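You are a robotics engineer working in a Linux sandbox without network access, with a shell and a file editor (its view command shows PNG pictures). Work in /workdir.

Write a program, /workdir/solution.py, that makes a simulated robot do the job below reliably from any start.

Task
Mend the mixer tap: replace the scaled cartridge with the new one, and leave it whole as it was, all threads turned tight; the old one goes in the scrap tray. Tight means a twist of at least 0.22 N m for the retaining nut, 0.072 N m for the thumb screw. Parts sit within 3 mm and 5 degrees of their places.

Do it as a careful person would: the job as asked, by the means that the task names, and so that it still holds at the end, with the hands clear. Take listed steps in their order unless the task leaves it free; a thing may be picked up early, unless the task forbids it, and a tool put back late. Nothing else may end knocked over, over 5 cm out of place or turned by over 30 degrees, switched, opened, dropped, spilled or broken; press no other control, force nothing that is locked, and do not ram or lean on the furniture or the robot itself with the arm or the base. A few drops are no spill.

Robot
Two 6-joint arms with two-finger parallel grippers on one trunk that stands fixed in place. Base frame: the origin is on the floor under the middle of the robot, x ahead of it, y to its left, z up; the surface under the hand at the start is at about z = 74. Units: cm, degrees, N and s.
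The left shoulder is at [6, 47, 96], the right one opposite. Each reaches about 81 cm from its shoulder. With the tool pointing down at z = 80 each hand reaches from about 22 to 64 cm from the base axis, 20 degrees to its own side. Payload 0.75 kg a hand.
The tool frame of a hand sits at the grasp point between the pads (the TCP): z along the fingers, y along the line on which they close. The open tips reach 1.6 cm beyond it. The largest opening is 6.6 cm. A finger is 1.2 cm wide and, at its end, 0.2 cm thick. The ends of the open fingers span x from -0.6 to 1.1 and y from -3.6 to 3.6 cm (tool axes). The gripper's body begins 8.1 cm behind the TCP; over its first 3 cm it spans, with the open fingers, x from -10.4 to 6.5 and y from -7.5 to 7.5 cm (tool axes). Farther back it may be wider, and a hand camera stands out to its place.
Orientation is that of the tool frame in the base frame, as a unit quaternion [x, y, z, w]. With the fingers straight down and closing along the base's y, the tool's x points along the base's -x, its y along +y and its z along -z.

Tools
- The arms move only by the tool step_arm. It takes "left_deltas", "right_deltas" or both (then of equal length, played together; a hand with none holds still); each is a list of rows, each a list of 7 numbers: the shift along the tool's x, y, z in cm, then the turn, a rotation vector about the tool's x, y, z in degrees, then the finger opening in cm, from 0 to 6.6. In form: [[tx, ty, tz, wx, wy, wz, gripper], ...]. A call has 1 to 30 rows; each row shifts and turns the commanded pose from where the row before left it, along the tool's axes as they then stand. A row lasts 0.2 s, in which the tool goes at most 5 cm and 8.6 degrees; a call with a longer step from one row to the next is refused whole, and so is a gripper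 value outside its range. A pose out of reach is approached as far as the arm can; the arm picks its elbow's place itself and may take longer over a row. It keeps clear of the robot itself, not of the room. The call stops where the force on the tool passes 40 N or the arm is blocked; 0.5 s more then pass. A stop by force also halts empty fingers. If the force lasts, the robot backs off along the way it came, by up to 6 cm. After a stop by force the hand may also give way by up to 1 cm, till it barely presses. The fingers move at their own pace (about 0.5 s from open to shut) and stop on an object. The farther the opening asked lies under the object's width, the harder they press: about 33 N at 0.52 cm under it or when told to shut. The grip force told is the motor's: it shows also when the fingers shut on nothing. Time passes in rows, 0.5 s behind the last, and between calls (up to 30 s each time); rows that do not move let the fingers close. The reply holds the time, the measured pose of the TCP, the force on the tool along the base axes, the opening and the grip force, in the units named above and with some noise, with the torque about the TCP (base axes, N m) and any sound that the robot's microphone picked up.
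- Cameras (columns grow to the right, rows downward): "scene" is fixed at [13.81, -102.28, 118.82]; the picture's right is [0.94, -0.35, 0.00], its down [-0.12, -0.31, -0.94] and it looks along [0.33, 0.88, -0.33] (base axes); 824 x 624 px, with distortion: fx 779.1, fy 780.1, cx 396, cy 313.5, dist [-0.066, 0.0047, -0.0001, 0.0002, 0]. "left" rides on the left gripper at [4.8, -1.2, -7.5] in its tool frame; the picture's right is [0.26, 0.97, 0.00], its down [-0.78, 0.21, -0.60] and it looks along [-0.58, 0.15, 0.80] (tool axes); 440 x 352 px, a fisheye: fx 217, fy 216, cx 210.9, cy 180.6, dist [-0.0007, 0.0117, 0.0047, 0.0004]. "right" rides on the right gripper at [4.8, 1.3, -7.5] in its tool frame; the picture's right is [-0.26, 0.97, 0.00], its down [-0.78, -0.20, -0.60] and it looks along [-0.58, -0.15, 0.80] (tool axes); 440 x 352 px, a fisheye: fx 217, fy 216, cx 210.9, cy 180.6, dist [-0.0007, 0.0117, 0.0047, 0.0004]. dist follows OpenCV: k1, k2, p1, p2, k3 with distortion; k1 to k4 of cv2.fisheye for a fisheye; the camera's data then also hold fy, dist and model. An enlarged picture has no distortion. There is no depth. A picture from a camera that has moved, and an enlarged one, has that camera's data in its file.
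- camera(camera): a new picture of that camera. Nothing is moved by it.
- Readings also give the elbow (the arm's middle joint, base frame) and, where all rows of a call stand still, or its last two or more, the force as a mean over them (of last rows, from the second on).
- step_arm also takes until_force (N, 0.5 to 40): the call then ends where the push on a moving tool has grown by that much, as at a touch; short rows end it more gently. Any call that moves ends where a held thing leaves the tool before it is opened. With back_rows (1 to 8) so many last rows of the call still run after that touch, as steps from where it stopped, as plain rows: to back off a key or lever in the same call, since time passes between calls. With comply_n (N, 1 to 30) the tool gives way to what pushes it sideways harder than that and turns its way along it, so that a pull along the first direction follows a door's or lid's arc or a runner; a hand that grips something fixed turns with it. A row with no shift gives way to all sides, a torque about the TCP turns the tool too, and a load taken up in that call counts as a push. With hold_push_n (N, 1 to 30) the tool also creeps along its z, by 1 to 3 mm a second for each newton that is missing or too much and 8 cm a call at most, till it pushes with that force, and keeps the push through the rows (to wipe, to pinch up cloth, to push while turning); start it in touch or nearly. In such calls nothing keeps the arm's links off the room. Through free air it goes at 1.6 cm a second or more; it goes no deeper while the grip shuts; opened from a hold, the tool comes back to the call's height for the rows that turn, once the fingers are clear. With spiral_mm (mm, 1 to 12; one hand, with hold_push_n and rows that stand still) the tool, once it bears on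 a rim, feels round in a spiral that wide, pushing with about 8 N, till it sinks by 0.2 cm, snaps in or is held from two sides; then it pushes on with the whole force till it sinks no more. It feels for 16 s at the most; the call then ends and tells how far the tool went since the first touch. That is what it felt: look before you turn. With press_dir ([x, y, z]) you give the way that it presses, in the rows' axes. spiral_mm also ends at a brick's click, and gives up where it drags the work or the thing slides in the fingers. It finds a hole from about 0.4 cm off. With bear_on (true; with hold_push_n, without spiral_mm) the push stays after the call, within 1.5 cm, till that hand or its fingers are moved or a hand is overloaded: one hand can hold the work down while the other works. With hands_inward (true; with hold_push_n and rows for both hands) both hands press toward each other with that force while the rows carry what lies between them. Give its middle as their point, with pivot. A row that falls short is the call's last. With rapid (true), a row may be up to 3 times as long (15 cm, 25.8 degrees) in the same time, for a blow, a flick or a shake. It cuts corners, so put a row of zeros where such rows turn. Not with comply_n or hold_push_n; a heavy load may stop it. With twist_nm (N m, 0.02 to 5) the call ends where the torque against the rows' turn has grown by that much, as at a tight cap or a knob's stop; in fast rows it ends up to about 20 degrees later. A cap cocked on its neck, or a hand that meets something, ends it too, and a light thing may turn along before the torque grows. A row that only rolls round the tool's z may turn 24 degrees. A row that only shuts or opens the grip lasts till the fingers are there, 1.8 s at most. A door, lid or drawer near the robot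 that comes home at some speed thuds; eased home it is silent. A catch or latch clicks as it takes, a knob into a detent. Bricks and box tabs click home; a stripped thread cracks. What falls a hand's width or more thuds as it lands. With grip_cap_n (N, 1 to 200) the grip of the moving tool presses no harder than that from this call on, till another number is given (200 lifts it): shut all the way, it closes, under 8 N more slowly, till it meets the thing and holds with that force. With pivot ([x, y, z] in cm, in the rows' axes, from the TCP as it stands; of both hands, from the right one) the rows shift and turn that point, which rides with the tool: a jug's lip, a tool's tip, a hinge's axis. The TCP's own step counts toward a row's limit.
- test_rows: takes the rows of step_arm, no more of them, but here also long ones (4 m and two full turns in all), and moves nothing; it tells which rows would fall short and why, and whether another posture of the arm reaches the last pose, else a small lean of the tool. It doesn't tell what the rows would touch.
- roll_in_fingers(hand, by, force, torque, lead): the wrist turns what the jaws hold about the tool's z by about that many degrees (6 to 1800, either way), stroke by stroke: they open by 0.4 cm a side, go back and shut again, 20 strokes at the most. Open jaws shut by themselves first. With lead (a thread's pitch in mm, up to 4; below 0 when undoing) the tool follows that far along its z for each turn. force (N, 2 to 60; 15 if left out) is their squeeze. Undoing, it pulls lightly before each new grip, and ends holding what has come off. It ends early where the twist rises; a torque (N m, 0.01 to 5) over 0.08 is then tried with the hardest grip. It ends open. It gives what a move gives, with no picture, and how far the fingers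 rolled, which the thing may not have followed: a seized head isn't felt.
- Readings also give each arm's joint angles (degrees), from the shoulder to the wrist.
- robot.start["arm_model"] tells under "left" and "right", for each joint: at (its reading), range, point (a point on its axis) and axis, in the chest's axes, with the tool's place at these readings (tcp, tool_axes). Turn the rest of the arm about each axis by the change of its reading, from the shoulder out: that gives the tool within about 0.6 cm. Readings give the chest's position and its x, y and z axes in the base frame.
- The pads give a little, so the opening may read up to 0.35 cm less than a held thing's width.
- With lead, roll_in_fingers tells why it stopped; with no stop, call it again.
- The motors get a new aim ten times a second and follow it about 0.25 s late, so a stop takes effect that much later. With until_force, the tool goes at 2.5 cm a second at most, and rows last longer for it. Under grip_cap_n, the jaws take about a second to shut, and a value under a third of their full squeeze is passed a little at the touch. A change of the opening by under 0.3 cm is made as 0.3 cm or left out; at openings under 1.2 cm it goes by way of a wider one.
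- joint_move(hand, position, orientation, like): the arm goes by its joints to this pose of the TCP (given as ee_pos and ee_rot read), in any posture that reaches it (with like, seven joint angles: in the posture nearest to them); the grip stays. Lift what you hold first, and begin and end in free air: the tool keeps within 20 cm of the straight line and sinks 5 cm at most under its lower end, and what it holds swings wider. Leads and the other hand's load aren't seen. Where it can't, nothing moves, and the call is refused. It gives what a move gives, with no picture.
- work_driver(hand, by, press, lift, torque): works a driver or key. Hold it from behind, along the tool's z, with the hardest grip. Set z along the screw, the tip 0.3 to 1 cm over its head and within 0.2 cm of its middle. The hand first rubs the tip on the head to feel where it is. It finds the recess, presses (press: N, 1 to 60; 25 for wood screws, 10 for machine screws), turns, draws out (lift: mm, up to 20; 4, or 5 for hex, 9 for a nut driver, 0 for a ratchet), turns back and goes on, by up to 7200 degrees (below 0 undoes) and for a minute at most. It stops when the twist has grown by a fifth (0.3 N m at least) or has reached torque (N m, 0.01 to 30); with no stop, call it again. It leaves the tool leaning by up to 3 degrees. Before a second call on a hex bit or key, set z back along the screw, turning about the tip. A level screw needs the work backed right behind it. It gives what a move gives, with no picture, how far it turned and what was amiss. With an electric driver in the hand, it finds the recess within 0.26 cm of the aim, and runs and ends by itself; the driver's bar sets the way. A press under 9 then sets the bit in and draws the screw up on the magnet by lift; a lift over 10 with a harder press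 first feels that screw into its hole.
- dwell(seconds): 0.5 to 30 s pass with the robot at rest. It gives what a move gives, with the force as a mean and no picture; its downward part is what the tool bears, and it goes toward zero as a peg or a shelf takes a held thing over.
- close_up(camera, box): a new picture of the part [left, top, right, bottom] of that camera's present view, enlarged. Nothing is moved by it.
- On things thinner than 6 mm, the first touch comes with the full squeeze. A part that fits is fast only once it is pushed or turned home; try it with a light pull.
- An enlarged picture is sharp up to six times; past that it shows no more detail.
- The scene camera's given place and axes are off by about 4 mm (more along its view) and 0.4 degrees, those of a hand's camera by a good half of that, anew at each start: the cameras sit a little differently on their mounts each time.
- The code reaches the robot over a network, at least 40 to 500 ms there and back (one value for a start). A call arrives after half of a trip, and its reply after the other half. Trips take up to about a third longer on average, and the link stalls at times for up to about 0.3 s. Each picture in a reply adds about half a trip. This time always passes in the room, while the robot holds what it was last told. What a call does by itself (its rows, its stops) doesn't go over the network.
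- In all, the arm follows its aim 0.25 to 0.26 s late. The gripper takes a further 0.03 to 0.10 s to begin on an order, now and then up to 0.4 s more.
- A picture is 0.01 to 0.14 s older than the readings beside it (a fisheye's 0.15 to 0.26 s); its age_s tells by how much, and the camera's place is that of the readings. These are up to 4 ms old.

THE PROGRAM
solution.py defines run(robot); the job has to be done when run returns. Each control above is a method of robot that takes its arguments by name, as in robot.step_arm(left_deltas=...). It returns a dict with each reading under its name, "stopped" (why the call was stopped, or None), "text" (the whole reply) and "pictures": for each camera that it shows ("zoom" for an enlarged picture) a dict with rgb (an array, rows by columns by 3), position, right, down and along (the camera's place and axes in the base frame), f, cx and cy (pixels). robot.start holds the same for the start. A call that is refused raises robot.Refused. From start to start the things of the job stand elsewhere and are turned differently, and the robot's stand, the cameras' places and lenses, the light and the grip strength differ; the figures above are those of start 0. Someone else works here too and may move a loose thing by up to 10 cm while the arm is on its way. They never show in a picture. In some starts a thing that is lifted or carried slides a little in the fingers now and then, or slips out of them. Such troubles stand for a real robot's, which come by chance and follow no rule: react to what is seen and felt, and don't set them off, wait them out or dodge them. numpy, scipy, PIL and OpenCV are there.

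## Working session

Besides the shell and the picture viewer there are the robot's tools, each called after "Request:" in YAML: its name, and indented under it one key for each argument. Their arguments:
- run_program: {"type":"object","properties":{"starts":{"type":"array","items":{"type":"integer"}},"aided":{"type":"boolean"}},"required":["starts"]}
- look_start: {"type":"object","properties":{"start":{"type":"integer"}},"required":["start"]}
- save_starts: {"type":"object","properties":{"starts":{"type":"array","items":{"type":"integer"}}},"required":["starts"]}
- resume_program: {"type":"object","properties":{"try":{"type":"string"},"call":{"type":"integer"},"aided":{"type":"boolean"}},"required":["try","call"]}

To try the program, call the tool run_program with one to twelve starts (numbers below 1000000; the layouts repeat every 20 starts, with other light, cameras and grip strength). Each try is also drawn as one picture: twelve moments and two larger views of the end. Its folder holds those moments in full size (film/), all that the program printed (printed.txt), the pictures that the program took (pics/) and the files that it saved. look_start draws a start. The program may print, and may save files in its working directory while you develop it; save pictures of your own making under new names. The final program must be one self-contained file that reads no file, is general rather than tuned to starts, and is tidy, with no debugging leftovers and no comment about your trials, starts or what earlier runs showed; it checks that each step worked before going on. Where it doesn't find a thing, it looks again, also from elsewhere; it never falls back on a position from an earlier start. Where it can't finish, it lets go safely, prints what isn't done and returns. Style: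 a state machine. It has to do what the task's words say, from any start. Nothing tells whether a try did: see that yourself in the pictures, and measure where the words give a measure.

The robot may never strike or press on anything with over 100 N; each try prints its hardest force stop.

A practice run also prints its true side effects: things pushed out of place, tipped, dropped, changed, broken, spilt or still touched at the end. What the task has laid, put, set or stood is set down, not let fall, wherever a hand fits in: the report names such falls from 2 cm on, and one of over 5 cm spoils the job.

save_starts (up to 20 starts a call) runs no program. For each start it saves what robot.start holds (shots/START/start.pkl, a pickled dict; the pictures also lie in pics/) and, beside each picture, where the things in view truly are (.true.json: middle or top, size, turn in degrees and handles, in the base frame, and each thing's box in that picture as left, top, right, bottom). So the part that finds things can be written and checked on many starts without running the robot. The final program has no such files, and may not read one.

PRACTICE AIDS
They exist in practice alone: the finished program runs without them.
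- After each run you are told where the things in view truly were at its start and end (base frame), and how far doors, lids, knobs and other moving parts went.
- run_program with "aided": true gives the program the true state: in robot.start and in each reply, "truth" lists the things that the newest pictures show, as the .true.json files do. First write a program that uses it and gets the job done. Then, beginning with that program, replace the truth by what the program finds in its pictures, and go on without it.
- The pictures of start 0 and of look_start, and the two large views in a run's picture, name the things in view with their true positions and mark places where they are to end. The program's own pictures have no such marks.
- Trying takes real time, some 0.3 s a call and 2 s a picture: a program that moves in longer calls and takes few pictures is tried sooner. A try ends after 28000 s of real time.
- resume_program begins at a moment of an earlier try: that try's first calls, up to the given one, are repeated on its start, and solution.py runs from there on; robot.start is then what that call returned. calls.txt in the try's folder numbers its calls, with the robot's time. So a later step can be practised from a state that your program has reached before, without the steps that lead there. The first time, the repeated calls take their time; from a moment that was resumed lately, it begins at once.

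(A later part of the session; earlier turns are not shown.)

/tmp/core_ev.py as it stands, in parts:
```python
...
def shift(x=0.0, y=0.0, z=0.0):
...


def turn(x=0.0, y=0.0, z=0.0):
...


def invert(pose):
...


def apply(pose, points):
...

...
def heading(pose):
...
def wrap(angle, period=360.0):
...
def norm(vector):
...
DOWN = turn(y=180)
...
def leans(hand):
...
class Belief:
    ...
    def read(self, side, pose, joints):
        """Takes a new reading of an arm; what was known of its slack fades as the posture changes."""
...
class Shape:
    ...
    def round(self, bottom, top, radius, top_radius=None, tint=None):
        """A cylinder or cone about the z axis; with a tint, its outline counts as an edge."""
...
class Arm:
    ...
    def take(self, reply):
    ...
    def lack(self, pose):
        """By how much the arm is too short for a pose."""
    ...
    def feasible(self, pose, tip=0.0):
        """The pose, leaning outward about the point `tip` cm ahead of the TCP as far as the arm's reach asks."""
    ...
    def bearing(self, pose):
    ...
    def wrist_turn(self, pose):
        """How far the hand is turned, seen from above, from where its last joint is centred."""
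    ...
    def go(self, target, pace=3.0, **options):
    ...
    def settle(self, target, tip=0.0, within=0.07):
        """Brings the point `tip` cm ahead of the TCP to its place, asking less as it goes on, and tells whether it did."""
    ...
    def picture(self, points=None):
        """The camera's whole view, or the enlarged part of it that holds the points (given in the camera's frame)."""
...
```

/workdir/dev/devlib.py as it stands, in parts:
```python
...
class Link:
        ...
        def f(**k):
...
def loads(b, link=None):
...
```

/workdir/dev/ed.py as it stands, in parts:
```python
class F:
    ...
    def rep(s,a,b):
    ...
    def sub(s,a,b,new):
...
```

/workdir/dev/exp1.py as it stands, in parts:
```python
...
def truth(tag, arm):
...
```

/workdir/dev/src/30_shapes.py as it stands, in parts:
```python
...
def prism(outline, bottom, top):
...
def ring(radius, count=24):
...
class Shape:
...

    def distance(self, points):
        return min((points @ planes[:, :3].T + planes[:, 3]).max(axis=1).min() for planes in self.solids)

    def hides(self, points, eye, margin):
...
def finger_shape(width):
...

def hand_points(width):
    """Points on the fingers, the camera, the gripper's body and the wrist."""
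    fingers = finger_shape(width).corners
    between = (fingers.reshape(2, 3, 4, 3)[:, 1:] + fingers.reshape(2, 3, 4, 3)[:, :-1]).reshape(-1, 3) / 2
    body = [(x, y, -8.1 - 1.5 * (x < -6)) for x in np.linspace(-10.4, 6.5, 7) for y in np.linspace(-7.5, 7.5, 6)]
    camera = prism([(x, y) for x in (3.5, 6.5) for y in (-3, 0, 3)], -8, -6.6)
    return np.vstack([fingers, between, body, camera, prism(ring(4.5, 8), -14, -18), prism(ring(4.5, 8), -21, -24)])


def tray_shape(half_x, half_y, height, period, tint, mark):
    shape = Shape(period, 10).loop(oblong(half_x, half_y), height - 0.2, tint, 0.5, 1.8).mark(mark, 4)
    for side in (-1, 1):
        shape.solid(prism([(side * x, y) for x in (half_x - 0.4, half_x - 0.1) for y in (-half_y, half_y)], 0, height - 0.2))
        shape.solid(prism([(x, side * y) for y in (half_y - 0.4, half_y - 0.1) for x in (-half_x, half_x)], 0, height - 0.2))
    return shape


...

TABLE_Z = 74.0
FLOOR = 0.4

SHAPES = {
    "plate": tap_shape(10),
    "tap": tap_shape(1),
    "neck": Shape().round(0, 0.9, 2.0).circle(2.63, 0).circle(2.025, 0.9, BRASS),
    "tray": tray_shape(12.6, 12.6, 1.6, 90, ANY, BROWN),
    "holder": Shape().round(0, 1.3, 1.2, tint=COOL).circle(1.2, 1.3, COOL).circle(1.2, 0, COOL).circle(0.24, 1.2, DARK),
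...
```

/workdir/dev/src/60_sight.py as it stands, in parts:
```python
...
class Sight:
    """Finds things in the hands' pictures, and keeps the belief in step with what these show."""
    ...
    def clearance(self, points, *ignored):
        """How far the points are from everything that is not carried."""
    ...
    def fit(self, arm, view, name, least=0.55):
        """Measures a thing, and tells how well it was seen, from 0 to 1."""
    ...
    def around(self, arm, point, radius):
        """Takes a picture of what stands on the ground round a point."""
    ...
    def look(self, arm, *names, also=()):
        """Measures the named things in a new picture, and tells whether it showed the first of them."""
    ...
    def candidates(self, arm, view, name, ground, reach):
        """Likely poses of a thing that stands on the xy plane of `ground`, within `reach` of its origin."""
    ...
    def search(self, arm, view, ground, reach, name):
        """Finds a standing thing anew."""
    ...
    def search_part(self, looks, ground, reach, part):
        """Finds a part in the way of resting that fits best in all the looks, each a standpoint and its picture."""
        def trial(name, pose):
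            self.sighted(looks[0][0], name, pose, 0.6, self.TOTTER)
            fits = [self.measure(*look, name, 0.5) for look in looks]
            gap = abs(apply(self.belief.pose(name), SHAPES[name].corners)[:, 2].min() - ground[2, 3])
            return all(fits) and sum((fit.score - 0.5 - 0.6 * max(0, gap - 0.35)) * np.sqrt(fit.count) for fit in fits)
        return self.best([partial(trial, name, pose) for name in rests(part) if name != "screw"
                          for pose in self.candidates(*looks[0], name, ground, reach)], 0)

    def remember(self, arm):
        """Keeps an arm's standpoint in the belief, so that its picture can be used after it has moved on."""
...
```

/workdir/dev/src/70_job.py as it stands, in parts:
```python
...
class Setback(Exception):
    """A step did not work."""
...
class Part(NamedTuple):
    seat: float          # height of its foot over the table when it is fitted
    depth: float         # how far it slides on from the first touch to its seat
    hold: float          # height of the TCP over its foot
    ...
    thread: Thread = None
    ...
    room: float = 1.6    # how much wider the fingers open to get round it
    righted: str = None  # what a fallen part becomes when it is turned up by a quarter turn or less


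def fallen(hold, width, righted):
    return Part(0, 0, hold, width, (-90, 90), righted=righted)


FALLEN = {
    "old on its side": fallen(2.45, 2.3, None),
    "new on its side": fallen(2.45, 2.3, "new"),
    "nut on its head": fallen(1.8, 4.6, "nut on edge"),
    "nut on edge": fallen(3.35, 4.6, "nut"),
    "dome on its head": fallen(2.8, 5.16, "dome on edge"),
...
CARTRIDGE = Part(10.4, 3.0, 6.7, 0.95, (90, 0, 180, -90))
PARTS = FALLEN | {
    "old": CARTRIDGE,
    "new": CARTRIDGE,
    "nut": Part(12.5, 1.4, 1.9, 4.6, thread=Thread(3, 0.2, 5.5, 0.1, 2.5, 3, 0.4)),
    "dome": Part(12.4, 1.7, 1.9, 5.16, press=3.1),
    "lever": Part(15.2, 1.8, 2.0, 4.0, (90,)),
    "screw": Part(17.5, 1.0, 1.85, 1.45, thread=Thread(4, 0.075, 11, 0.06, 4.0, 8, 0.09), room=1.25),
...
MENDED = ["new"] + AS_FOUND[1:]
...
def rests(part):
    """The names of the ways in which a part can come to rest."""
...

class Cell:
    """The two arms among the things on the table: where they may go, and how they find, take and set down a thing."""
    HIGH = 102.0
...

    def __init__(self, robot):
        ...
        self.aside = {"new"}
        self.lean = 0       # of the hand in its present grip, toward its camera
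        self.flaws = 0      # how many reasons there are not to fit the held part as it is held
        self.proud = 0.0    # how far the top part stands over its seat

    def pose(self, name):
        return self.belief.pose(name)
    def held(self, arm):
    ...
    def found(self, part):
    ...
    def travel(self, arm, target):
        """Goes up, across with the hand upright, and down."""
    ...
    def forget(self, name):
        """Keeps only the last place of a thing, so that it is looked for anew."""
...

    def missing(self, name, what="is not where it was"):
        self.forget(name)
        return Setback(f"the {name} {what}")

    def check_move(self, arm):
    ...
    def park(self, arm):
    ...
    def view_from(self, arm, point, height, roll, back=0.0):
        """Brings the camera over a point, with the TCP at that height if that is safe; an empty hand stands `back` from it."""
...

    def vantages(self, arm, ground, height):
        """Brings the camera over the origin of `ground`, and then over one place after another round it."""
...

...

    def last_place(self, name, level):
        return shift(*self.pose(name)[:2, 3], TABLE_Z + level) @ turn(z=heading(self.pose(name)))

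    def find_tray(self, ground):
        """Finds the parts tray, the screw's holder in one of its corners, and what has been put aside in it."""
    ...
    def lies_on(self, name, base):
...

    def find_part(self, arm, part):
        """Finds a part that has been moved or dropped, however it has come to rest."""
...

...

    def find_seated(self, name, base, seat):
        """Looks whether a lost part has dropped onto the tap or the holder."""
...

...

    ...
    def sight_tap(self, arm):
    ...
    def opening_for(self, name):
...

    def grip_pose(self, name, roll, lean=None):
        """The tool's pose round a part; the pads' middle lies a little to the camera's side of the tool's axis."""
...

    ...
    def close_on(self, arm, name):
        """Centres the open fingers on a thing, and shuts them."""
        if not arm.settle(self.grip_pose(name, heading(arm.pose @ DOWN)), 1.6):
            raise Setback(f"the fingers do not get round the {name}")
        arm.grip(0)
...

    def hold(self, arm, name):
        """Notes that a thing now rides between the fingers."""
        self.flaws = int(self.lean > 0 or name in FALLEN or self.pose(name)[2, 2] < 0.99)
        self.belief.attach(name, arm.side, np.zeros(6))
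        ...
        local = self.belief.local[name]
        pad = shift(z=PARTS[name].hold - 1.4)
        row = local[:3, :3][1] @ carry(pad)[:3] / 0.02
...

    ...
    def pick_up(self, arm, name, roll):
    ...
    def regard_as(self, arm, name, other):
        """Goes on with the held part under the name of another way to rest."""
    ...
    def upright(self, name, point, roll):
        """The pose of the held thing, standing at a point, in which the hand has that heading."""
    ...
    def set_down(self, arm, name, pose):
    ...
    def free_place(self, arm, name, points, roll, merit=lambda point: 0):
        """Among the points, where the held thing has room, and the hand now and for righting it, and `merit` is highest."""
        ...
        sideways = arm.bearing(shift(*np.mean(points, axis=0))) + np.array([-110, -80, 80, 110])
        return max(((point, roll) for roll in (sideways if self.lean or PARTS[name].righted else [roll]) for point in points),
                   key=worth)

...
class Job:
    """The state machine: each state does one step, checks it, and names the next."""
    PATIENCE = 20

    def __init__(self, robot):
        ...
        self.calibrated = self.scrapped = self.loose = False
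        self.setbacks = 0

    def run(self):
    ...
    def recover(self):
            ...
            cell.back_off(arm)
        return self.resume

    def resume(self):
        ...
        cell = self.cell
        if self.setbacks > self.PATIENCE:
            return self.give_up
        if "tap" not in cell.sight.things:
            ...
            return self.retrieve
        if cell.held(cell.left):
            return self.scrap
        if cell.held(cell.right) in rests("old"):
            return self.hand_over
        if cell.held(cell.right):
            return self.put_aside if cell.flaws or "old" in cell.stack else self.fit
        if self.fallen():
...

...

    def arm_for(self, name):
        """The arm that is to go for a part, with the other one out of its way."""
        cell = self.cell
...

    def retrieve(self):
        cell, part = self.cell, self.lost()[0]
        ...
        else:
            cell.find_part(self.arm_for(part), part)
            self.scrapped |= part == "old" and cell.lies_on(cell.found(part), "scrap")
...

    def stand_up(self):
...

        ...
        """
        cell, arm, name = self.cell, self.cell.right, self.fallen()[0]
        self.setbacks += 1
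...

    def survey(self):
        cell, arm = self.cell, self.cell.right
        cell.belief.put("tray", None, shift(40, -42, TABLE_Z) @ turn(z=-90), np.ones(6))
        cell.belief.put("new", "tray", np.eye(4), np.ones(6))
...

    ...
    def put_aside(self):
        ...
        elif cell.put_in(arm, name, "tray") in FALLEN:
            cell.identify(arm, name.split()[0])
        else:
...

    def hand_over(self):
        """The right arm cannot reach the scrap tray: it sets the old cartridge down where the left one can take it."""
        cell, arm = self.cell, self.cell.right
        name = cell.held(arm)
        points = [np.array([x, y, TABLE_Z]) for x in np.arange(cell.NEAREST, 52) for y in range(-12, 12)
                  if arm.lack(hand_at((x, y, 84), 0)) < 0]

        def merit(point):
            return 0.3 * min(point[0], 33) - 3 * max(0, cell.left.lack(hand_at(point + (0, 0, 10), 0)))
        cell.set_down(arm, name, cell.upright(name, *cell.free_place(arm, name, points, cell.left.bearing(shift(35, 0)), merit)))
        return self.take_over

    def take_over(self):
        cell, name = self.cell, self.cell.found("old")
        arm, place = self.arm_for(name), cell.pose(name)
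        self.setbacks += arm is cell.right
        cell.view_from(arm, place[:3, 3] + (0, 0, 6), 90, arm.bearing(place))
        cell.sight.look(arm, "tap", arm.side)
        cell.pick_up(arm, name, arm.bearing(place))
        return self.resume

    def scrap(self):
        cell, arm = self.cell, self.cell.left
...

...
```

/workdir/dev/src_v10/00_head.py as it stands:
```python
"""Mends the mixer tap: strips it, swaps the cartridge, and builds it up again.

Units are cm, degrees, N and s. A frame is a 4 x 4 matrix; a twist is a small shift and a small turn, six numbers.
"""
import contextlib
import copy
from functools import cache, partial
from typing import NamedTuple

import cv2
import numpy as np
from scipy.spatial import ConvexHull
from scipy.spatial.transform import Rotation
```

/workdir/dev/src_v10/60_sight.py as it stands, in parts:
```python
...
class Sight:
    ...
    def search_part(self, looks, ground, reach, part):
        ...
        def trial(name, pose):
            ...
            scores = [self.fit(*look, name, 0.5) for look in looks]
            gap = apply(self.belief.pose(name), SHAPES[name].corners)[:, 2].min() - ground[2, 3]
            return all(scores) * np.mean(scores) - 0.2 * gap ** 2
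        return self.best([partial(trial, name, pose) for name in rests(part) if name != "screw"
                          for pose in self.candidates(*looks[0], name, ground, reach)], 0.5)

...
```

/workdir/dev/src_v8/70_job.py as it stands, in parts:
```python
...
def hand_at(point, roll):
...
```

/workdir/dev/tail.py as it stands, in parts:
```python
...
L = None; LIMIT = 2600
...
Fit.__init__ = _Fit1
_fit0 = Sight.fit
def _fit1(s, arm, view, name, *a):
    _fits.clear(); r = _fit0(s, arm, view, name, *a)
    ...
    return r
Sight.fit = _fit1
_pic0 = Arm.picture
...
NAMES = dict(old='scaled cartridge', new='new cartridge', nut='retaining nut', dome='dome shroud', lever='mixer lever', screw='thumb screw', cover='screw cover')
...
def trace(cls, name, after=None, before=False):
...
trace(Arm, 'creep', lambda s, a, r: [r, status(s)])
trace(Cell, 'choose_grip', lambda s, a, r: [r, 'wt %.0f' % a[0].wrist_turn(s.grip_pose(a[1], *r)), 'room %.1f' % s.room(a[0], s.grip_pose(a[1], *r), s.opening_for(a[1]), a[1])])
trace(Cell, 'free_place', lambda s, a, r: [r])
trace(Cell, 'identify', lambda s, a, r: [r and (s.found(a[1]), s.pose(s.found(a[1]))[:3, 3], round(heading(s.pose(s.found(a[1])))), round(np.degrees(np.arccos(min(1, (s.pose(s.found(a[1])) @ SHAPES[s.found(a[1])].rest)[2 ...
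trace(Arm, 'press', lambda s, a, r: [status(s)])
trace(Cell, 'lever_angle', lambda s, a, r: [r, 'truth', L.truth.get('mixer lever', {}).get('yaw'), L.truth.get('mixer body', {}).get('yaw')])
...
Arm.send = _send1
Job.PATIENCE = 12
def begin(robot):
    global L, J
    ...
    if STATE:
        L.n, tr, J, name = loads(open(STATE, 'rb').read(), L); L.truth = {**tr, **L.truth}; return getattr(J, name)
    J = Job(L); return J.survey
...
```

```bash
cd /workdir/runs; grep -h "  close_on" 02[4-9]*/log.txt 03*/log.txt | sed -E 's/.*close_on (left|right) (.*) -> .* w ([0-9.]+) .*/\2|\3/' | python3 -c "
import sys,collections,numpy as np
D=collections.defaultdict(list)
for l in sys.stdin:
    a,b=l.strip().split('|'); D[a].append(float(b))
for k,v in D.items(): print(k,len(v),np.percentile(v,[0,2,50,98,100]).round(2))"; cat /tmp/ev_id.txt | cut -c1-130
```

```text
cover 80 [2.18 2.18 2.21 2.24 2.25]
screw 414 [1.38 1.38 1.42 1.44 1.45]
lever 60 [3.99 3.99 4.   4.03 4.03]
dome 47 [5.09 5.09 5.1  5.13 5.22]
nut 191 [4.55 4.55 4.61 4.69 4.92]
old 47 [0.91 0.91 0.92 0.94 0.95]
new 42 [0.91 0.91 0.92 0.96 0.97]
screw on its head 3 [1.4  1.4  1.4  1.42 1.42]
screw on its side 10 [1.4  1.4  1.41 1.68 1.74]
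screw on its tip 6 [1.4  1.4  1.42 1.42 1.42]
new on its side 3 [2.27 2.27 2.27 2.28 2.28]
old on its side 8 [2.26 2.26 2.27 2.27 2.27]
61/116 ident screw t56  OK    true: 0.13 aslant d0.6 t54 | other: 0.05 on its tip d0.4 t7 | 16 22s
61/118 ident screw t56  near  true: 0.36 aslant d0.5 t54 | other: 1.47 on its tip d0.4 t5 | 16 17s
61/305 ident dome t0  OK    true: 5.10  d0.6 t2 | other: 0.00 on its head d1.8 t180 | 7 15s
62/153 ident screw t180  OK    true: 3.59 on its head d0.9 t177 | other: 0.55 on its tip d0.9 t4 | 14 20s
```

```bash
cd /workdir/dev; python3 - <<'E'
from ed import F
with F('src/30_shapes.py') as f:
    f.rep('''    def distance(self, points):
        return min((points @ planes[:, :3].T + planes[:, 3]).max(axis=1).min() for planes in self.solids)
''','''    def distance(self, points, most=4.0):
        points = points[np.all((points > self.corners.min(axis=0) - most) & (points < self.corners.max(axis=0) + most), axis=1)]
        return min((points @ planes[:, :3].T + planes[:, 3]).max(axis=1).min(initial=most) for planes in self.solids)
''')
    f.sub('''def hand_points(width):''','''def tray_shape''','''@cache
def hand_points(width):
    """Points on the fingers as they begin to shut, on the camera, the gripper's body and the wrist."""
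    fingers = np.reshape([finger_shape(width - shut).corners for shut in (0, 0.7, 1.3)], (6, 3, 4, 3))
    between = (fingers[:, 1:] + fingers[:, :-1]) / 2
    body = [(x, y, z - 1.5 * (x < -6)) for x in np.linspace(-10.4, 6.5, 7) for y in np.linspace(-7.5, 7.5, 6) for z in (-8.1, -11)]
    camera = prism([(x, y) for x in (3.5, 6.5) for y in (-3, 0, 3)], -8, -6.6)
    wrist = prism(ring(4.5, 8), -14, -18) + prism(ring(4.5, 8), -21, -24)
    return np.vstack([fingers.reshape(-1, 3), between.reshape(-1, 3), body, camera, wrist])


''')
with F('src/60_sight.py') as f:
    f.rep('''for pose in self.candidates(*looks[0], name, ground, reach)], 0)''','''for pose in self.candidates(*looks[0], name, ground, reach) if NEAR_X < pose[0, 3] < FAR_X], 0)''')
with F('src/30_shapes.py') as f:
    f.rep('''TABLE_Z = 74.0
''','''TABLE_Z = 74.0
NEAR_X, FAR_X = 21.0, 58.0    # the free strip of the table
''')
with F('src/70_job.py') as f:
    f.rep('''    righted: str = None  # what a fallen part becomes when it is turned up by a quarter turn or less


def fallen(hold, width, righted):
    return Part(0, 0, hold, width, (-90, 90), righted=righted)
''','''    spare: float = 0     # how much higher it can be held, where there is no room beside it
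    righted: str = None  # what a fallen part becomes when it is turned up by a quarter turn or less


def fallen(hold, width, righted, spare=0):
    return Part(0, 0, hold, width, (-90, 90), spare=spare, righted=righted)
''')
    f.rep('''fallen(2.45, 2.3, None),''','''fallen(2.45, 2.3, None, 0.7),''')
    f.rep('''fallen(2.45, 2.3, "new"),''','''fallen(2.45, 2.3, "new", 0.7),''')
    f.rep('''Part(15.2, 1.8, 2.0, 4.0, (90,)),''','''Part(15.2, 1.8, 2.0, 4.0, (90,), spare=1.15),''')
    f.rep('''class Cell:
''','''class Grip(NamedTuple):
    roll: float          # heading of the hand
    lean: float = 0      # toward its camera
    rise: float = 0      # over the part's usual hold


class Cell:
''')
    f.rep('''        self.lean = 0       # of the hand in its present grip, toward its camera
''','''        self.grip = Grip(0)
''')
    f.rep('''    def missing(self, name, what="is not where it was"):
        self.forget(name)
''','''    def missing(self, name, what="is not where it was"):
        if name not in self.stack:
            self.forget(name)
''')
    f.sub('''    def vantages(self''','''    def last_place''','''    def arm_for(self, name, place):
        """The arm that is to go for a part at a place, with the other one out of its way."""
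        arms = (self.left, self.right) if name in rests("old") else (self.right, self.left)
        arm, other = sorted(arms, key=lambda arm: max(2.5, arm.lack(hand_at((*place[:2, 3], 84), 0))))
        self.park(other)
        return arm

    def vantages(self, ground):
        """Places to look at, from the origin of `ground` outward, each with a swing for the hand."""
        yield ground, 0
        for offset in ((0, 0), *ring(13, 6), *ring(25, 10)):
            spot = shift(*offset) @ ground
            inward = np.clip(spot[0, 3], NEAR_X + 6, FAR_X - 7) - spot[0, 3]
            if abs(inward) < 8:
                yield shift(inward) @ spot, next(self.swings)

    def hunt(self, arm, ground, name):
        for spot, swing in self.vantages(ground):
            if spot is ground or arm.lack(hand_at(spot[:3, 3] + (0, 0, 20), 0)) < 4:
                self.view_from(arm, spot[:3, 3], 100, arm.bearing(spot) + swing)
                if self.sight.search(arm, arm.picture(), spot, 24, name):
                    return
        raise Setback(f"the {name} was not found")

''')
    f.rep('''        self.proud = 0.0    # how far the top part stands over its seat
''','''        self.proud = 0.0    # how far the top part stands over its seat
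        self.swings = itertools.cycle((70, -70, 0))
''')
    f.sub('''    def find_part(self''','''    def find_seated''','''    def find_part(self, part):
        """Finds a part that has been moved or dropped, however it has come to rest."""
        if part in self.aside:
            self.find_tray(self.last_place("tray", 0))
            self.aside.remove(part)
            if self.found(part) and self.identify(part):
                return
        for spot, swing in self.vantages(self.last_place(part, FLOOR / 2)):
            arm = self.arm_for(part, spot)
            self.view_from(arm, spot[:3, 3], 94, arm.bearing(spot) + swing)
            if self.sight.search_part([(arm, self.sight.around(arm, spot[:3, 3], 10))], spot, 14, part) and self.identify(part):
                return
        raise Setback(f"the {part} was not found")

    def identify(self, part):
        """Makes out how a part rests, in pictures from two sides, and tells whether it is truly there."""
        name, size, looks = self.found(part), np.ptp(SHAPES[part].corners, axis=0).max(), []
        place = self.last_place(name, FLOOR * any(self.lies_on(name, base) for base in ("tray", "scrap", "tap")))
        arm, point = self.arm_for(part, place), place[:3, 3]
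        ground = shift(*point) @ turn(z=arm.bearing(place) + 180)
        self.forget(name)
        for swing in (-60, 60, 150, 0, -140):
            self.view_from(arm, point, 89, arm.bearing(place) + swing, 6)
            view = self.sight.around(arm, point, 2.5 + size)
            if looks and self.sight.search_part([(arm, view), *looks], ground, 2.5 + size / 2, part):
                if part != "old" and self.found(part) == part and self.lies_on(part, "tray"):
                    self.aside.add(part)
                return True
            looks = [(self.sight.remember(arm), view)]
        return False

''')
    f.sub('''    def grip_pose(self''','''    def hold(self''','''    def grip_pose(self, name, grip):
        """The tool's pose round a part; the pads' middle lies a little to the camera's side of the tool's axis."""
        pads = apply(self.pose(name), (0, 0, PARTS[name].hold - 1.2 + grip.rise + grip.lean / 240))
        return hand_at(pads, grip.roll) @ turn(y=-grip.lean) @ shift(-0.35 * (grip.lean > 0 or name in FALLEN), 0, -1.2)

    def grip_as_turned(self, arm, name):
        return self.grip_pose(name, self.grip._replace(roll=heading(arm.pose @ DOWN)))

    def room(self, arm, pose, width, *ignored):
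        """How much room the hand has on its way down to a pose, and in its wrist, which can lean only sideways."""
        swing, points = abs(arm.wrist_turn(pose)), apply(pose, hand_points(round(width, 1)))
        wrist = min(4 - abs(swing - 95) / 10, 1 - arm.lack(pose)) if leans(pose) else 4 - 8 * (swing > arm.SWING + 1)
        return min(wrist, self.sight.clearance(np.vstack([points + (0, 0, up) for up in (0, 3, 6)]), *ignored))

    def can_right(self, name, in_hand):
        """Whether a fallen part that lies so in the hand can be turned up without leaning the hand too far."""
        righted = PARTS[name].righted
        return righted is not None and (in_hand @ SHAPES[name].rest @ invert(SHAPES[righted].rest))[2, 2] < -0.62

    def choose_grip(self, arm, name, wanted, manners):
        """A grip in one of the manners (lean and rise): with room for the hand, plain if it may be, near the wanted heading."""
        rolls = [heading(self.pose(name)) + roll for roll in PARTS[name].rolls] or wanted + np.arange(0, 360, 30)
        beneath = [name, "holder", "tap", "neck", *self.stack] if name in self.stack else [name, "holder"]
        options = []
        for grip in (Grip(roll, *manner) for roll in rolls for manner in manners):
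            pose = self.grip_pose(name, grip)
            room = self.room(arm, pose, self.opening_for(name), *beneath)
            gain = 1000 * min(room, 1.0) + 600 * self.can_right(name, invert(pose) @ self.pose(name))
            options.append((gain - 300 * (grip.lean > 0) - grip.lean - 100 * grip.rise - abs(wrap(grip.roll - wanted)), room, grip))
        _, room, self.grip = max(options)
        if room < -0.05:
            raise self.missing(name, "leaves the hand no room")

    def approach(self, arm, name, wanted):
        """Brings the open fingers round a thing, looking at it on the way."""
        part = PARTS[name]

        def over(height):
            return shift(z=height) @ self.grip_pose(name, self.grip)
        self.choose_grip(arm, name, wanted, [(0, 0)] if name in self.stack else [(0, 0), (0, part.spare), (30, 0), (48, 0)])
        arm.opening, lean = self.opening_for(name), self.grip.lean
        self.travel(arm, over(3.5 + (name in self.stack)))
        if name in self.stack:
            self.sight_tap(arm)
            self.sight.look(arm, name)
        elif not (self.sight.orient if part is CARTRIDGE else self.sight.look)(arm, name):
            raise self.missing(name)
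        self.choose_grip(arm, name, wanted if part.rolls and not lean else self.grip.roll, [self.grip[1:]])
        miss = arm.miss(arm.feasible(over(0), 1.6), 1.6)
        if lean and norm(miss[3:]) > 45:
            self.travel(arm, over(3.5))
        if norm(miss[:2]) > 0.4 or abs(miss[5]) > 5 or lean:
            arm.go(over(3 - lean / 48), pace=1, rest=1)
            self.check_move(arm)
            self.sight.look(arm, name)
        arm.go(over(0.2), pace=0.6)
        self.check_move(arm)

    def close_on(self, arm, name):
        """Centres the open fingers on a thing, and shuts them."""
        if not arm.settle(self.grip_as_turned(arm, name), 1.6):
            raise self.missing(name, "does not let the fingers round it")
        arm.grip(0)
        if not -0.35 < arm.width - PARTS[name].width < 0.22:
            width = arm.width
            arm.grip(self.opening_for(name))
            raise self.missing(name, f"is not what the fingers shut on: that is {width} cm wide")

''')
    f.rep('''self.flaws = int(self.lean > 0 or name''','''self.flaws = int(any(self.grip[1:]) or name''')
    f.rep('''pad = shift(z=PARTS[name].hold - 1.4)''','''pad = shift(z=PARTS[name].hold - 1.4 + self.grip.rise)''')
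    f.rep('''        return max(((point, roll) for roll in (sideways if self.lean or PARTS[name].righted else [roll]) for point in points),
                   key=worth)''','''        return max(itertools.product(points, sideways if self.grip.lean or PARTS[name].righted else [roll]), key=worth)''')
    f.rep('''self.grip_pose(name, heading(arm.pose @ DOWN)), 1.6)
        arm.roll''','''self.grip_as_turned(arm, name), 1.6)
        arm.roll''')
    f.sub('''        if cell.held(cell.left):
            return self.scrap''','''        if cell.held(cell.right):
            return self.put_aside''','''        if cell.held(cell.left) in rests("old"):
            return self.scrap
        if cell.held(cell.left) or cell.held(cell.right) in rests("old"):
            return self.hand_over
''')
    f.sub('''    def arm_for(self, name):
''','''    def retrieve''','''    def take(self, name, roll=None):
        """Picks a loose part up, with the other arm if its own does not reach it, and tells which arm has it."""
        cell, place = self.cell, self.cell.pose(name)
        arm = cell.arm_for(name, place)
        self.setbacks += (arm is cell.left) != (name in rests("old"))
        if arm is cell.left:
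            cell.view_from(arm, place[:3, 3] + (0, 0, 6), 90, arm.bearing(place))
            cell.sight.look(arm, "tap", arm.side)
        cell.pick_up(arm, name, arm.bearing(place) if roll is None else roll)
        return arm

''')
    f.rep('''cell.find_part(self.arm_for(part), part)''','''cell.find_part(part)''')
    f.sub('''        cell, arm, name = self.cell, self.cell.right, self.fallen()[0]''','''    def survey(self)''','''        cell, name = self.cell, self.fallen()[0]
        self.setbacks += 1
        if self.take(name, heading(cell.pose(name)) - 90) is cell.right and cell.can_right(name, cell.belief.local[name]):
            cell.regard_as(cell.right, name, PARTS[name].righted)
        return self.resume

''')
    f.rep('''cell.identify(arm, name.split()[0])''','''cell.identify(name.split()[0])''')
    f.sub('''    def hand_over(self):''','''    def scrap(self)''','''    def hand_over(self):
        """Only the left arm reaches the scrap tray, and only the right one the parts tray: a part is set down between them."""
        cell = self.cell
        giver, taker = (cell.right, cell.left) if cell.held(cell.right) else (cell.left, cell.right)
        name = cell.held(giver)
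        points = [np.array([x, y, TABLE_Z]) for x in np.arange(cell.NEAREST, 52) for y in range(-12, 13)
                  if giver.lack(hand_at((x, y, 84), 0)) < 0]

        def merit(point):
            return 0.3 * min(point[0], 33) - 3 * max(0, taker.lack(hand_at(point + (0, 0, 10), 0)))
        cell.set_down(giver, name, cell.upright(name, *cell.free_place(giver, name, points, taker.bearing(shift(35, 0)), merit)))
        cell.park(giver)
        return self.resume

    def take_over(self):
        self.take(self.cell.found("old"))
        return self.resume

''')
    f.sub('''        cell, arm = self.cell, self.cell.right
        name = MENDED[len(cell.stack)]''','''        return self.resume''','''        name = MENDED[len(self.cell.stack)]
        self.take(name, 0 if PARTS[name].rolls else -90)
''')
with F('src/00_head.py') as f:
    f.rep('import copy\n','import copy\nimport itertools\n')
E
grep -n "self.lean\|cell.lean" src/*; cat chk.py; cat /tmp/ev_id.txt /tmp/ev_hunt.txt | cut -c1-130
```

```text
import ast,sys,builtins
src=open('/workdir/dev/core.py').read(); t=ast.parse(src)
defined=set(dir(builtins))
for n in ast.walk(t):
    if isinstance(n,(ast.FunctionDef,ast.ClassDef)): defined.add(n.name)
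    elif isinstance(n,ast.arg): defined.add(n.arg)
    elif isinstance(n,ast.Name) and isinstance(n.ctx,ast.Store): defined.add(n.id)
    elif isinstance(n,ast.alias): defined.add((n.asname or n.name).split('.')[0])
    elif isinstance(n,ast.ExceptHandler) and n.name: defined.add(n.name)
used={n.id for n in ast.walk(t) if isinstance(n,ast.Name) and isinstance(n.ctx,ast.Load)}|{n.attr for n in ast.walk(t) if isinstance(n,ast.Attribute) and isinstance(n.ctx,ast.Load)}
for n in ast.walk(t):
    if isinstance(n,ast.Name) and isinstance(n.ctx,ast.Load) and n.id not in defined: print('undefined',n.id,n.lineno)
    if isinstance(n,ast.FunctionDef) and n.name not in used and not n.name.startswith('__'): print('unused',n.name)
attrs={n.name for n in ast.walk(t) if isinstance(n,ast.FunctionDef)}|{n.attr for n in ast.walk(t) if isinstance(n,ast.Attribute) and isinstance(n.ctx,ast.Store)}|defined
for n in ast.walk(t):
    if isinstance(n,ast.Attribute) and isinstance(n.value,(ast.Name,ast.Attribute)) and (getattr(n.value,'id',None) or n.value.attr) in ('self','cell','arm','sight','belief','view','part','thread','fit','shape','chain') and n.attr not in attrs: print('attr?',n.attr,n.lineno)
print('long lines',[i+1 for i,l in enumerate(src.split('\n')) if len(l)>132])
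61/116 ident screw t56  OK    true: 0.13 aslant d0.6 t54 | other: 0.05 on its tip d0.4 t7 | 16 22s
61/118 ident screw t56  near  true: 0.36 aslant d0.5 t54 | other: 1.47 on its tip d0.4 t5 | 16 17s
61/305 ident dome t0  OK    true: 5.10  d0.6 t2 | other: 0.00 on its head d1.8 t180 | 7 15s
62/153 ident screw t180  OK    true: 3.59 on its head d0.9 t177 | other: 0.55 on its tip d0.9 t4 | 14 20s
62/188 ident screw t90  OK    true: 1.37 on its side d0.8 t93 | other: 0.00 on its head d0.6 t170 | 16 19s
62/381 ident screw t0  OK    true: 3.52 on its tip d0.5 t4 | other: 0.00 on its side d0.5 t90 | 14 19s
61/112 hunt screw t56  OK    true: 2.43 aslant d0.5 t54 | other: 1.98 on its tip d0.4 t8 | 16 8s
61/153 hunt lever t90  FALSE true: -0.29 on end d1.1 t83 | other: 1.40 on end d3.9 t91 | 12 10s
61/301 hunt dome t0  OK    true: 3.36  d0.6 t0 | other: 0.00 on edge d0.5 t90 | 6 7s
61/357 hunt nut t90  OK    true: 4.00 on edge d0.6 t90 | other: 0.00 on its head d1.1 t180 | 12 9s
61/361 hunt nut t90  OK    true: 3.56 on edge d0.6 t92 | other: 0.00 on its head d0.9 t180 | 12 11s
61/548 hunt old t90  OK    true: 0.64 on its side d0.9 t89 | other: 0.00 on its side d3.2 t90 | 8 6s
61/550 hunt old t90  OK    true: 1.88 on its side d0.9 t93 | other: 0.97 on its side d3.0 t87 | 8 9s
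62/149 hunt screw t180  OK    true: 3.01 on its head d0.8 t171 | other: 1.91 on its tip d0.8 t9 | 16 11s
62/439 hunt lever t0  OK    true: 2.41  d0.8 t3 | other: 1.34 on end d10.0 t101 | 12 10s
62/475 hunt dome t180  none  true: - | other: 0.00 on edge d4.2 t90 | 6 6s
62/551 hunt dome t180  none  true: - | other: 0.00 on edge d4.2 t90 | 6 7s
62/669 hunt nut t180  OK    true: 2.10 on its head d0.7 t177 | other: 0.69  d0.7 t9 | 12 11s
62/696 hunt old t0  OK    true: 5.81  d0.5 t2 | other: 0.00 on its side d2.4 t90 | 8 7s
62/698 hunt old t0  none  true: - | other: 0.00 on its side d15.5 t90 | 4 5s
```

```bash
cd /workdir/dev; python3 - <<'E'
from ed import F
with F('src/60_sight.py') as f:
    f.rep('''            gap = abs(apply(self.belief.pose(name), SHAPES[name].corners)[:, 2].min() - ground[2, 3])
            return all(fits) and sum((fit.score - 0.5 - 0.6 * max(0, gap - 0.35)) * np.sqrt(fit.count) for fit in fits)
''','''            gap = apply(self.belief.pose(name), SHAPES[name].corners)[:, 2].min() - ground[2, 3]
            par = 0.5 + max(0, -0.6 * (gap + 0.35), 0.1 * (gap - 0.4))    # it can lie on something, but not in the ground
            return all(fits) and sum((fit.score - par) * np.sqrt(fit.count) for fit in fits)
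''')
with F('src/70_job.py') as f:
    f.rep('''    PATIENCE = 20
''','''    PATIENCE = 130    # a step costs 1 of it, a setback 5
''')
    f.rep('''        self.setbacks = 0
''','''        self.patience = self.PATIENCE
''')
    f.rep('''            self.setbacks += 1
            return self.recover''','''            self.patience -= 5
            return self.recover''')
    f.rep('''        if self.setbacks > self.PATIENCE:
''','''        self.patience -= 1
        if self.patience < 0:
''')
    f.rep('''        self.setbacks += (arm is cell.left) != (name in rests("old"))
''','')
    f.rep('''        self.setbacks += 1
        if self.take''','''        if self.take''')
with F('tail.py') as f:
    f.rep("_fit0 = Sight.fit\n","_fit0 = Sight.measure\n")
    f.rep("Sight.fit = _fit1","Sight.measure = _fit1")
    f.sub("trace(Cell, 'choose_grip'","trace(Cell, 'free_place'","trace(Cell, 'choose_grip', lambda s, a, r: [np.round(s.grip, 1), 'wt %.0f' % a[0].wrist_turn(s.grip_pose(a[1], s.grip)), 'room %.1f' % s.room(a[0], s.grip_pose(a[1], s.grip), s.opening_for(a[1]), a[1], 'holder')])\n")
    f.sub("trace(Cell, 'identify', lambda","trace(Arm, 'press'","trace(Cell, 'identify', lambda s, a, r: [r and (s.found(a[0]), s.pose(s.found(a[0]))[:3, 3], round(heading(s.pose(s.found(a[0])))), round(np.degrees(np.arccos(np.clip((s.pose(s.found(a[0])) @ SHAPES[s.found(a[0])].rest)[2, 2], -1, 1))))), {k: v for k, v in L.truth.get(NAMES[a[0]], {}).items() if k in ('centre', 'yaw', 'tilt')}])\n")
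    f.rep("Job.PATIENCE = 12\n","")
    f.rep("L.n, tr, J, name = loads(open(STATE, 'rb').read(), L); L.truth = {**tr, **L.truth}; return getattr(J, name)","L.n, tr, J, name = loads(open(STATE, 'rb').read(), L); L.truth = {**tr, **L.truth}; J.patience = 100; J.cell.__dict__.setdefault('grip', Grip(0)); J.cell.swings = itertools.cycle((70, -70, 0)); return getattr(J, name)")
E
cd /workdir; python3 dev/build.py; cd dev; python3 chk.py; cat build.py devlib.py
```

```text
long lines []
import sys,glob,base64,os,re
# usage: build.py [tail.py [state.pkl]]
src=''.join(open(f).read() for f in sorted(glob.glob('/workdir/dev/src/*.py')))
open('/workdir/dev/core.py','w').write(src)
if len(sys.argv)>1:
    st=os.path.abspath(sys.argv[2]) if len(sys.argv)>2 else ''
    src+='\nSTATE='+repr(st)+'\n'+open('/workdir/dev/devlib.py').read()+'\n'+open(sys.argv[1]).read()
open('/workdir/solution.py','w').write(src.rstrip('\n')+'\n')
compile(src,'solution.py','exec')
import pickle, base64, zlib, io, sys, time, copy
np.set_printoptions(precision=2, suppress=True, linewidth=200)
class Link:
    """counts calls and logs them"""
    def __init__(s, robot, n=0):
        s.robot, s.n, s.start, s.Refused, s.t = robot, n, robot.start, robot.Refused, 0
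        s.truth = {}; s.last = {}; s.logf = open('calls_log.txt', 'w'); s.pic=None
        s.note(robot.start)
    def note(s, r):
        s.fresh = {t['name']: t for t in r.get('truth', []) or []}; s.truth.update(s.fresh)
        s.last.update({k: v for k, v in r.items() if k != 'pictures'})
        s.t = r.get('time_s', s.t)
        if r.get('pictures'): s.pic=list(r['pictures'].values())[0]
    def __getattr__(s, name):
        if name.startswith('__'): raise AttributeError(name)
        def f(**k):
            s.n += 1
            r = getattr(s.robot, name)(**k); s.note(r)
            kk = {a: (len(b), np.round(np.sum(b, 0)[:6], 2).tolist(), b[-1][6]) if a.endswith('deltas') else b for a, b in k.items()}
            h = 'left' if 'left_deltas' in k or k.get('hand') == 'left' else 'right'
            extra = [l for l in r['text'].split('\n') if not l.startswith(('left_', 'right_', 'time_s', 'chest', 'right j', 'left j', 'truth'))] if name not in ('camera', 'close_up') else ''
            print(s.n, s.t, name, kk, '->', *[r.get(h + x) for x in ('_ee_pos', '_force', '_ft_torque', '_width', '_grasp_force') if h + x in r], extra or '', file=s.logf, flush=True)
            return r
        return f
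class _P(pickle.Pickler):
    def persistent_id(s, o):
        if isinstance(o, Link): return 'link'
        if isinstance(o, type) and globals().get(o.__name__) is o: return 'cls:' + o.__name__
def dumps(o):
    b = io.BytesIO(); _P(b).dump(o); return zlib.compress(b.getvalue())
def loads(b, link=None):
    class U(pickle.Unpickler):
        def persistent_load(s, i): return link if i == 'link' else globals()[i[4:]]
    return U(io.BytesIO(zlib.decompress(b))).load()
def _view_get(s): return {k: v for k, v in s.__dict__.items() if k not in ('log', 'light', 'blurred')}
def _view_set(s, d): s.__dict__.update(d); s.light = s.rgb.astype(np.float32) + 12; s.blurred = {}
View.__getstate__, View.__setstate__ = _view_get, _view_set
def overlay(view, fits, k=2):
    im = cv2.resize(view.rgb[:, :, ::-1], None, fx=k, fy=k, interpolation=cv2.INTER_CUBIC)
    def dot(u, c, r=14):
        if np.abs(u).max() < 3000: cv2.circle(im, tuple(((u + .5) * k * 16 - 8).astype(int).tolist()), r, c, -1, cv2.LINE_AA, 4)
    for f in fits:
        if not f.count: continue
        at = f.trace()[0]
        for i, u in enumerate(at): dot(u, (0, 255, 0) if len(f.good) == len(at) and f.good[i] else (255, 0, 255) if len(f.good) == len(at) else (255, 255, 0), 14)
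    return im
```

```bash
cd /workdir/dev; sleep 420; cat /tmp/ev_id.txt | tail -n +7 | cut -c1-130; cat /tmp/ev_hunt.txt | tail -n +15 | cut -c1-130
```

```text
62/443 ident lever t0  OK    true: 7.96  d0.7 t1 | other: 0.00 on its back d5.0 t177 | 12 19s
62/673 ident nut t180  OK    true: 8.17 on its head d0.9 t179 | other: 0.00 on edge d1.4 t90 | 12 21s
62/716 ident old t0  OK    true: 10.72  d0.4 t1 | other: 0.00 on its side d1.4 t90 | 8 12s
63/127 ident screw t180  OK    true: 2.75 on its head d0.9 t177 | other: 0.78 on its tip d0.8 t3 | 12 14s
63/165 ident screw t90  OK    true: 3.32 on its side d0.7 t85 | other: 0.00 on its head d0.6 t166 | 16 20s
63/245 ident lever t0  OK    true: 7.26  d0.8 t3 | other: 0.70 on its back d0.9 t167 | 10 13s
63/264 ident lever t0  near  true: 0.00  d1.3 t0 | other: 0.44 on its back d0.8 t166 | 10 14s
63/511 ident nut t180  OK    true: 7.83 on its head d0.6 t179 | other: 0.00 on its head d3.6 t180 | 12 17s
63/513 ident nut t180  OK    true: 10.94 on its head d0.5 t179 | other: 0.00 on edge d0.4 t90 | 12 15s
63/572 ident old t90  OK    true: 4.43 on its side d0.6 t90 | other: 0.00 on its side d2.4 t90 | 8 12s
63/574 ident old t90  OK    true: 6.12 on its side d0.7 t88 | other: 0.41 on its side d2.4 t94 | 5 6s
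66/147 ident lever t0  OK    true: 6.69  d1.6 t3 | other: 2.44 on its back d1.0 t163 | 12 17s
66/405 ident nut t180  near  true: - | other: 8.54 on its head d2.3 t179 | 12 20s
66/407 ident nut t180  near  true: - | other: 9.91 on its head d2.3 t180 | 11 17s
66/483 ident old t90  OK    true: 5.37 on its side d0.4 t90 | other: 1.36 on its side d3.9 t92 | 8 13s
66/485 ident old t90  OK    true: 3.16 on its side d1.1 t91 | other: 0.00 on its side d3.0 t90 | 6 10s
69/47 ident new t90  OK    true: 3.71 on its side d0.8 t87 | other: 0.60 on its side d3.9 t93 | 8 12s
69/137 ident cover t180  OK    true: 6.61 on its head d1.1 t180 | other: 4.57  d1.1 t1 | 8 12s
69/242 ident lever t0  OK    true: 8.53  d1.1 t5 | other: 3.52 on its back d0.8 t162 | 12 16s
69/323 ident nut t180  OK    true: 8.18 on its head d1.1 t179 | other: 0.65  d0.8 t11 | 12 15s
71/51 ident cover t0  OK    true: 5.65  d0.4 t1 | other: 2.30 on its head d0.4 t178 | 7 10s
71/122 ident screw t90  OK    true: 1.07 on its side d0.2 t94 | other: 0.00 on its head d0.4 t176 | 13 24s
71/459 ident cover t0  OK    true: 5.50  d0.6 t2 | other: 2.24 on its head d0.6 t178 | 9 28s
71/490 ident lever t23  OK    true: 7.04  d0.2 t19 | other: 0.00 on its back d5.6 t177 | 12 26s
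71/524 ident dome t180  OK    true: 2.90 on its head d0.2 t178 | other: 0.00 on edge d0.3 t90 | 9 23s
71/527 ident dome t180  OK    true: 1.65 on its head d0.1 t179 | other: 0.00 on edge d0.7 t90 | 6 19s
71/733 ident old t90  OK    true: 4.40 on its side d0.7 t93 | other: 1.07 on its side d2.8 t89 | 8 17s
72/51 ident cover t90  OK    true: 4.42 on edge d0.3 t89 | other: 0.00 on its head d0.5 t180 | 10 22s
63/117 hunt screw t180  none  true: 0.00 on its head d0.9 t180 | other: 0.00 on its head d4.8 t180 | 16 11s
63/119 hunt screw t180  none  true: 0.00 on its head d1.0 t180 | other: 0.00 on its head d19.3 t180 | 16 12s
63/239 hunt lever t0  none  true: - | other: 0.00 on its back d6.0 t177 | 11 11s
63/241 hunt lever t0  OK    true: 3.31  d0.8 t6 | other: 1.69 on end d15.9 t75 | 9 8s
63/507 hunt nut t180  OK    true: 4.36 on its head d0.6 t176 | other: 0.54  d0.4 t11 | 12 11s
63/547 hunt old t90  OK    true: 3.39 on its side d0.9 t90 | other: 1.24 on its side d2.9 t90 | 7 6s
63/549 hunt old t90  OK    true: 2.15 on its side d0.6 t90 | other: 0.00 on its side d12.5 t90 | 4 4s
66/143 hunt lever t0  OK    true: 2.17  d1.6 t6 | other: 0.72 on end d3.3 t90 | 12 9s
66/401 hunt nut t180  near  true: - | other: 3.16 on its head d2.3 t178 | 12 8s
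66/414 hunt nut t180  OK    true: 1.96 on its head d2.1 t176 | other: 0.95  d1.8 t6 | 12 9s
66/479 hunt old t90  OK    true: 3.06 on its side d0.8 t91 | other: 0.00 on its side d3.5 t90 | 8 5s
69/43 hunt new t90  OK    true: 3.14 on its side d0.9 t91 | other: 0.00 on its side d2.6 t90 | 8 6s
69/133 hunt cover t180  near  true: 1.36 on its head d1.2 t165 | other: 2.31  d1.2 t15 | 7 6s
69/238 hunt lever t0  OK    true: 1.67  d1.1 t7 | other: 0.00 on its back d1.5 t177 | 12 9s
69/319 hunt nut t180  near  true: 1.12 on its head d1.1 t177 | other: 2.80  d1.1 t8 | 10 7s
71/47 hunt cover t0  OK    true: 3.93  d0.4 t8 | other: 1.96 on its head d0.4 t171 | 9 6s
71/118 hunt screw t90  OK    true: 1.96 on its side d0.4 t85 | other: 0.79 aslant d0.4 t53 | 16 8s
71/486 hunt lever t23  OK    true: 2.49  d0.3 t15 | other: 0.75 on end d2.6 t90 | 12 9s
71/520 hunt dome t180  near  true: 0.94 on its head d0.4 t169 | other: 1.14  d0.3 t6 | 7 7s
71/542 hunt dome t180  OK    true: 1.01 on its head d0.5 t162 | other: 0.00 on edge d0.5 t90 | 6 6s
71/729 hunt old t90  OK    true: 2.90 on its side d0.4 t92 | other: 0.00 on its side d4.1 t90 | 8 6s
72/45 hunt cover t90  OK    true: 2.66 on edge d0.3 t92 | other: -2.58  d0.1 t9 | 7 5s
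72/47 hunt cover t90  OK    true: 1.81 on edge d0.3 t91 | other: 0.00  d0.6 t11 | 12 9s
72/130 hunt screw t90  OK    true: 2.38 on its side d0.4 t83 | other: 1.84 aslant d0.4 t65 | 16 10s
72/411 hunt lever t16  OK    true: 2.36  d0.4 t10 | other: 0.64 on end d4.4 t97 | 12 11s
72/492 hunt nut t17  none  true: - | other: 0.00  d6.2 t0 | 3 4s
72/494 hunt nut t17  none  true: - | other: 0.00 on its head d16.1 t180 | 6 6s
72/534 hunt old t90  none  true: 0.00 on its side d2.2 t90 | other: 0.00 on its side d9.6 t90 | 5 5s
72/540 hunt old t90  OK    true: 2.37 on its side d0.4 t87 | other: 0.00 on its side d2.4 t90 | 8 6s
73/95 hunt new t0  OK    true: 3.81  d0.3 t0 | other: 0.00 on its side d1.5 t90 | 8 7s
73/197 hunt screw t180  OK    true: 3.15 on its head d0.3 t167 | other: 1.80 on its tip d0.3 t9 | 16 9s
73/265 hunt lever t0  near  true: 3.06  d0.2 t4 | other: 3.65 on its back d0.3 t171 | 12 9s
73/298 hunt dome t25  none  true: - | other: 0.00 on its head d5.0 t180 | 1 3s
73/300 hunt dome t25  none  true: - | other: 0.00 on its head d11.4 t180 | 11 11s
73/553 hunt old t0  OK    true: 5.34  d1.0 t4 | other: 0.00 on its side d2.0 t90 | 8 6s
73/565 hunt old t0  OK    true: 4.69  d0.9 t4 | other: 0.00 on its side d1.6 t90 | 8 6s
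74/60 hunt cover t0  OK    true: 2.69  d0.0 t7 | other: 0.00 on its head d0.7 t180 | 8 5s
74/135 hunt screw t180  OK    true: 3.07 on its head d0.4 t173 | other: 2.68 on its tip d0.4 t7 | 16 8s
74/265 hunt lever t0  OK    true: 3.15  d0.2 t9 | other: 1.63 on end d25.0 t83 | 12 8s
74/471 hunt dome t0  OK    true: 4.61  d0.4 t1 | other: 0.00 on edge d1.0 t90 | 6 6s
74/537 hunt nut t0  FALSE true: - | other: 0.96 on edge d4.9 t98 | 6 9s
74/541 hunt nut t0  OK    true: 2.60  d0.3 t1 | other: 0.48 on edge d2.6 t94 | 9 10s
74/573 hunt old t0  OK    true: 1.20  d0.2 t2 | other: 0.00 on its side d1.1 t90 | 8 10s
75/44 hunt new t0  OK    true: 6.14  d0.5 t0 | other: 0.00 on its side d2.1 t90 | 8 12s
75/173 hunt lever t0  none  true: -0.11  d0.4 t8 | other: 0.00 on its back d0.8 t177 | 12 24s
75/204 hunt dome t27  OK    true: 2.07  d0.7 t25 | other: 1.39 on edge d7.1 t89 | 5 7s
75/255 hunt nut t14  OK    true: 4.20  d0.6 t11 | other: 1.27 on its head d0.6 t169 | 12 13s
75/286 hunt old t90  none  true: 0.00 on its side d1.1 t90 | other: 0.00  d2.2 t0 | 8 9s
75/292 hunt old t90  OK    true: 1.51 on its side d0.7 t83 | other: 0.00 on its side d2.9 t90 | 8 9s
76/47 hunt cover t0  near  true: -0.65  d1.2 t5 | other: 0.04 on edge d2.7 t93 | 12 14s
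76/116 hunt screw t90  OK    true: 2.06 on its side d1.2 t92 | other: 1.72 aslant d1.1 t68 | 16 14s
76/185 hunt lever t0  OK    true: 3.44  d0.8 t9 | other: 1.99 on its back d1.0 t172 | 12 14s
77/48 hunt new t90  OK    true: 2.38 on its side d1.0 t90 | other: 0.00 on its side d2.8 t90 | 8 10s
```

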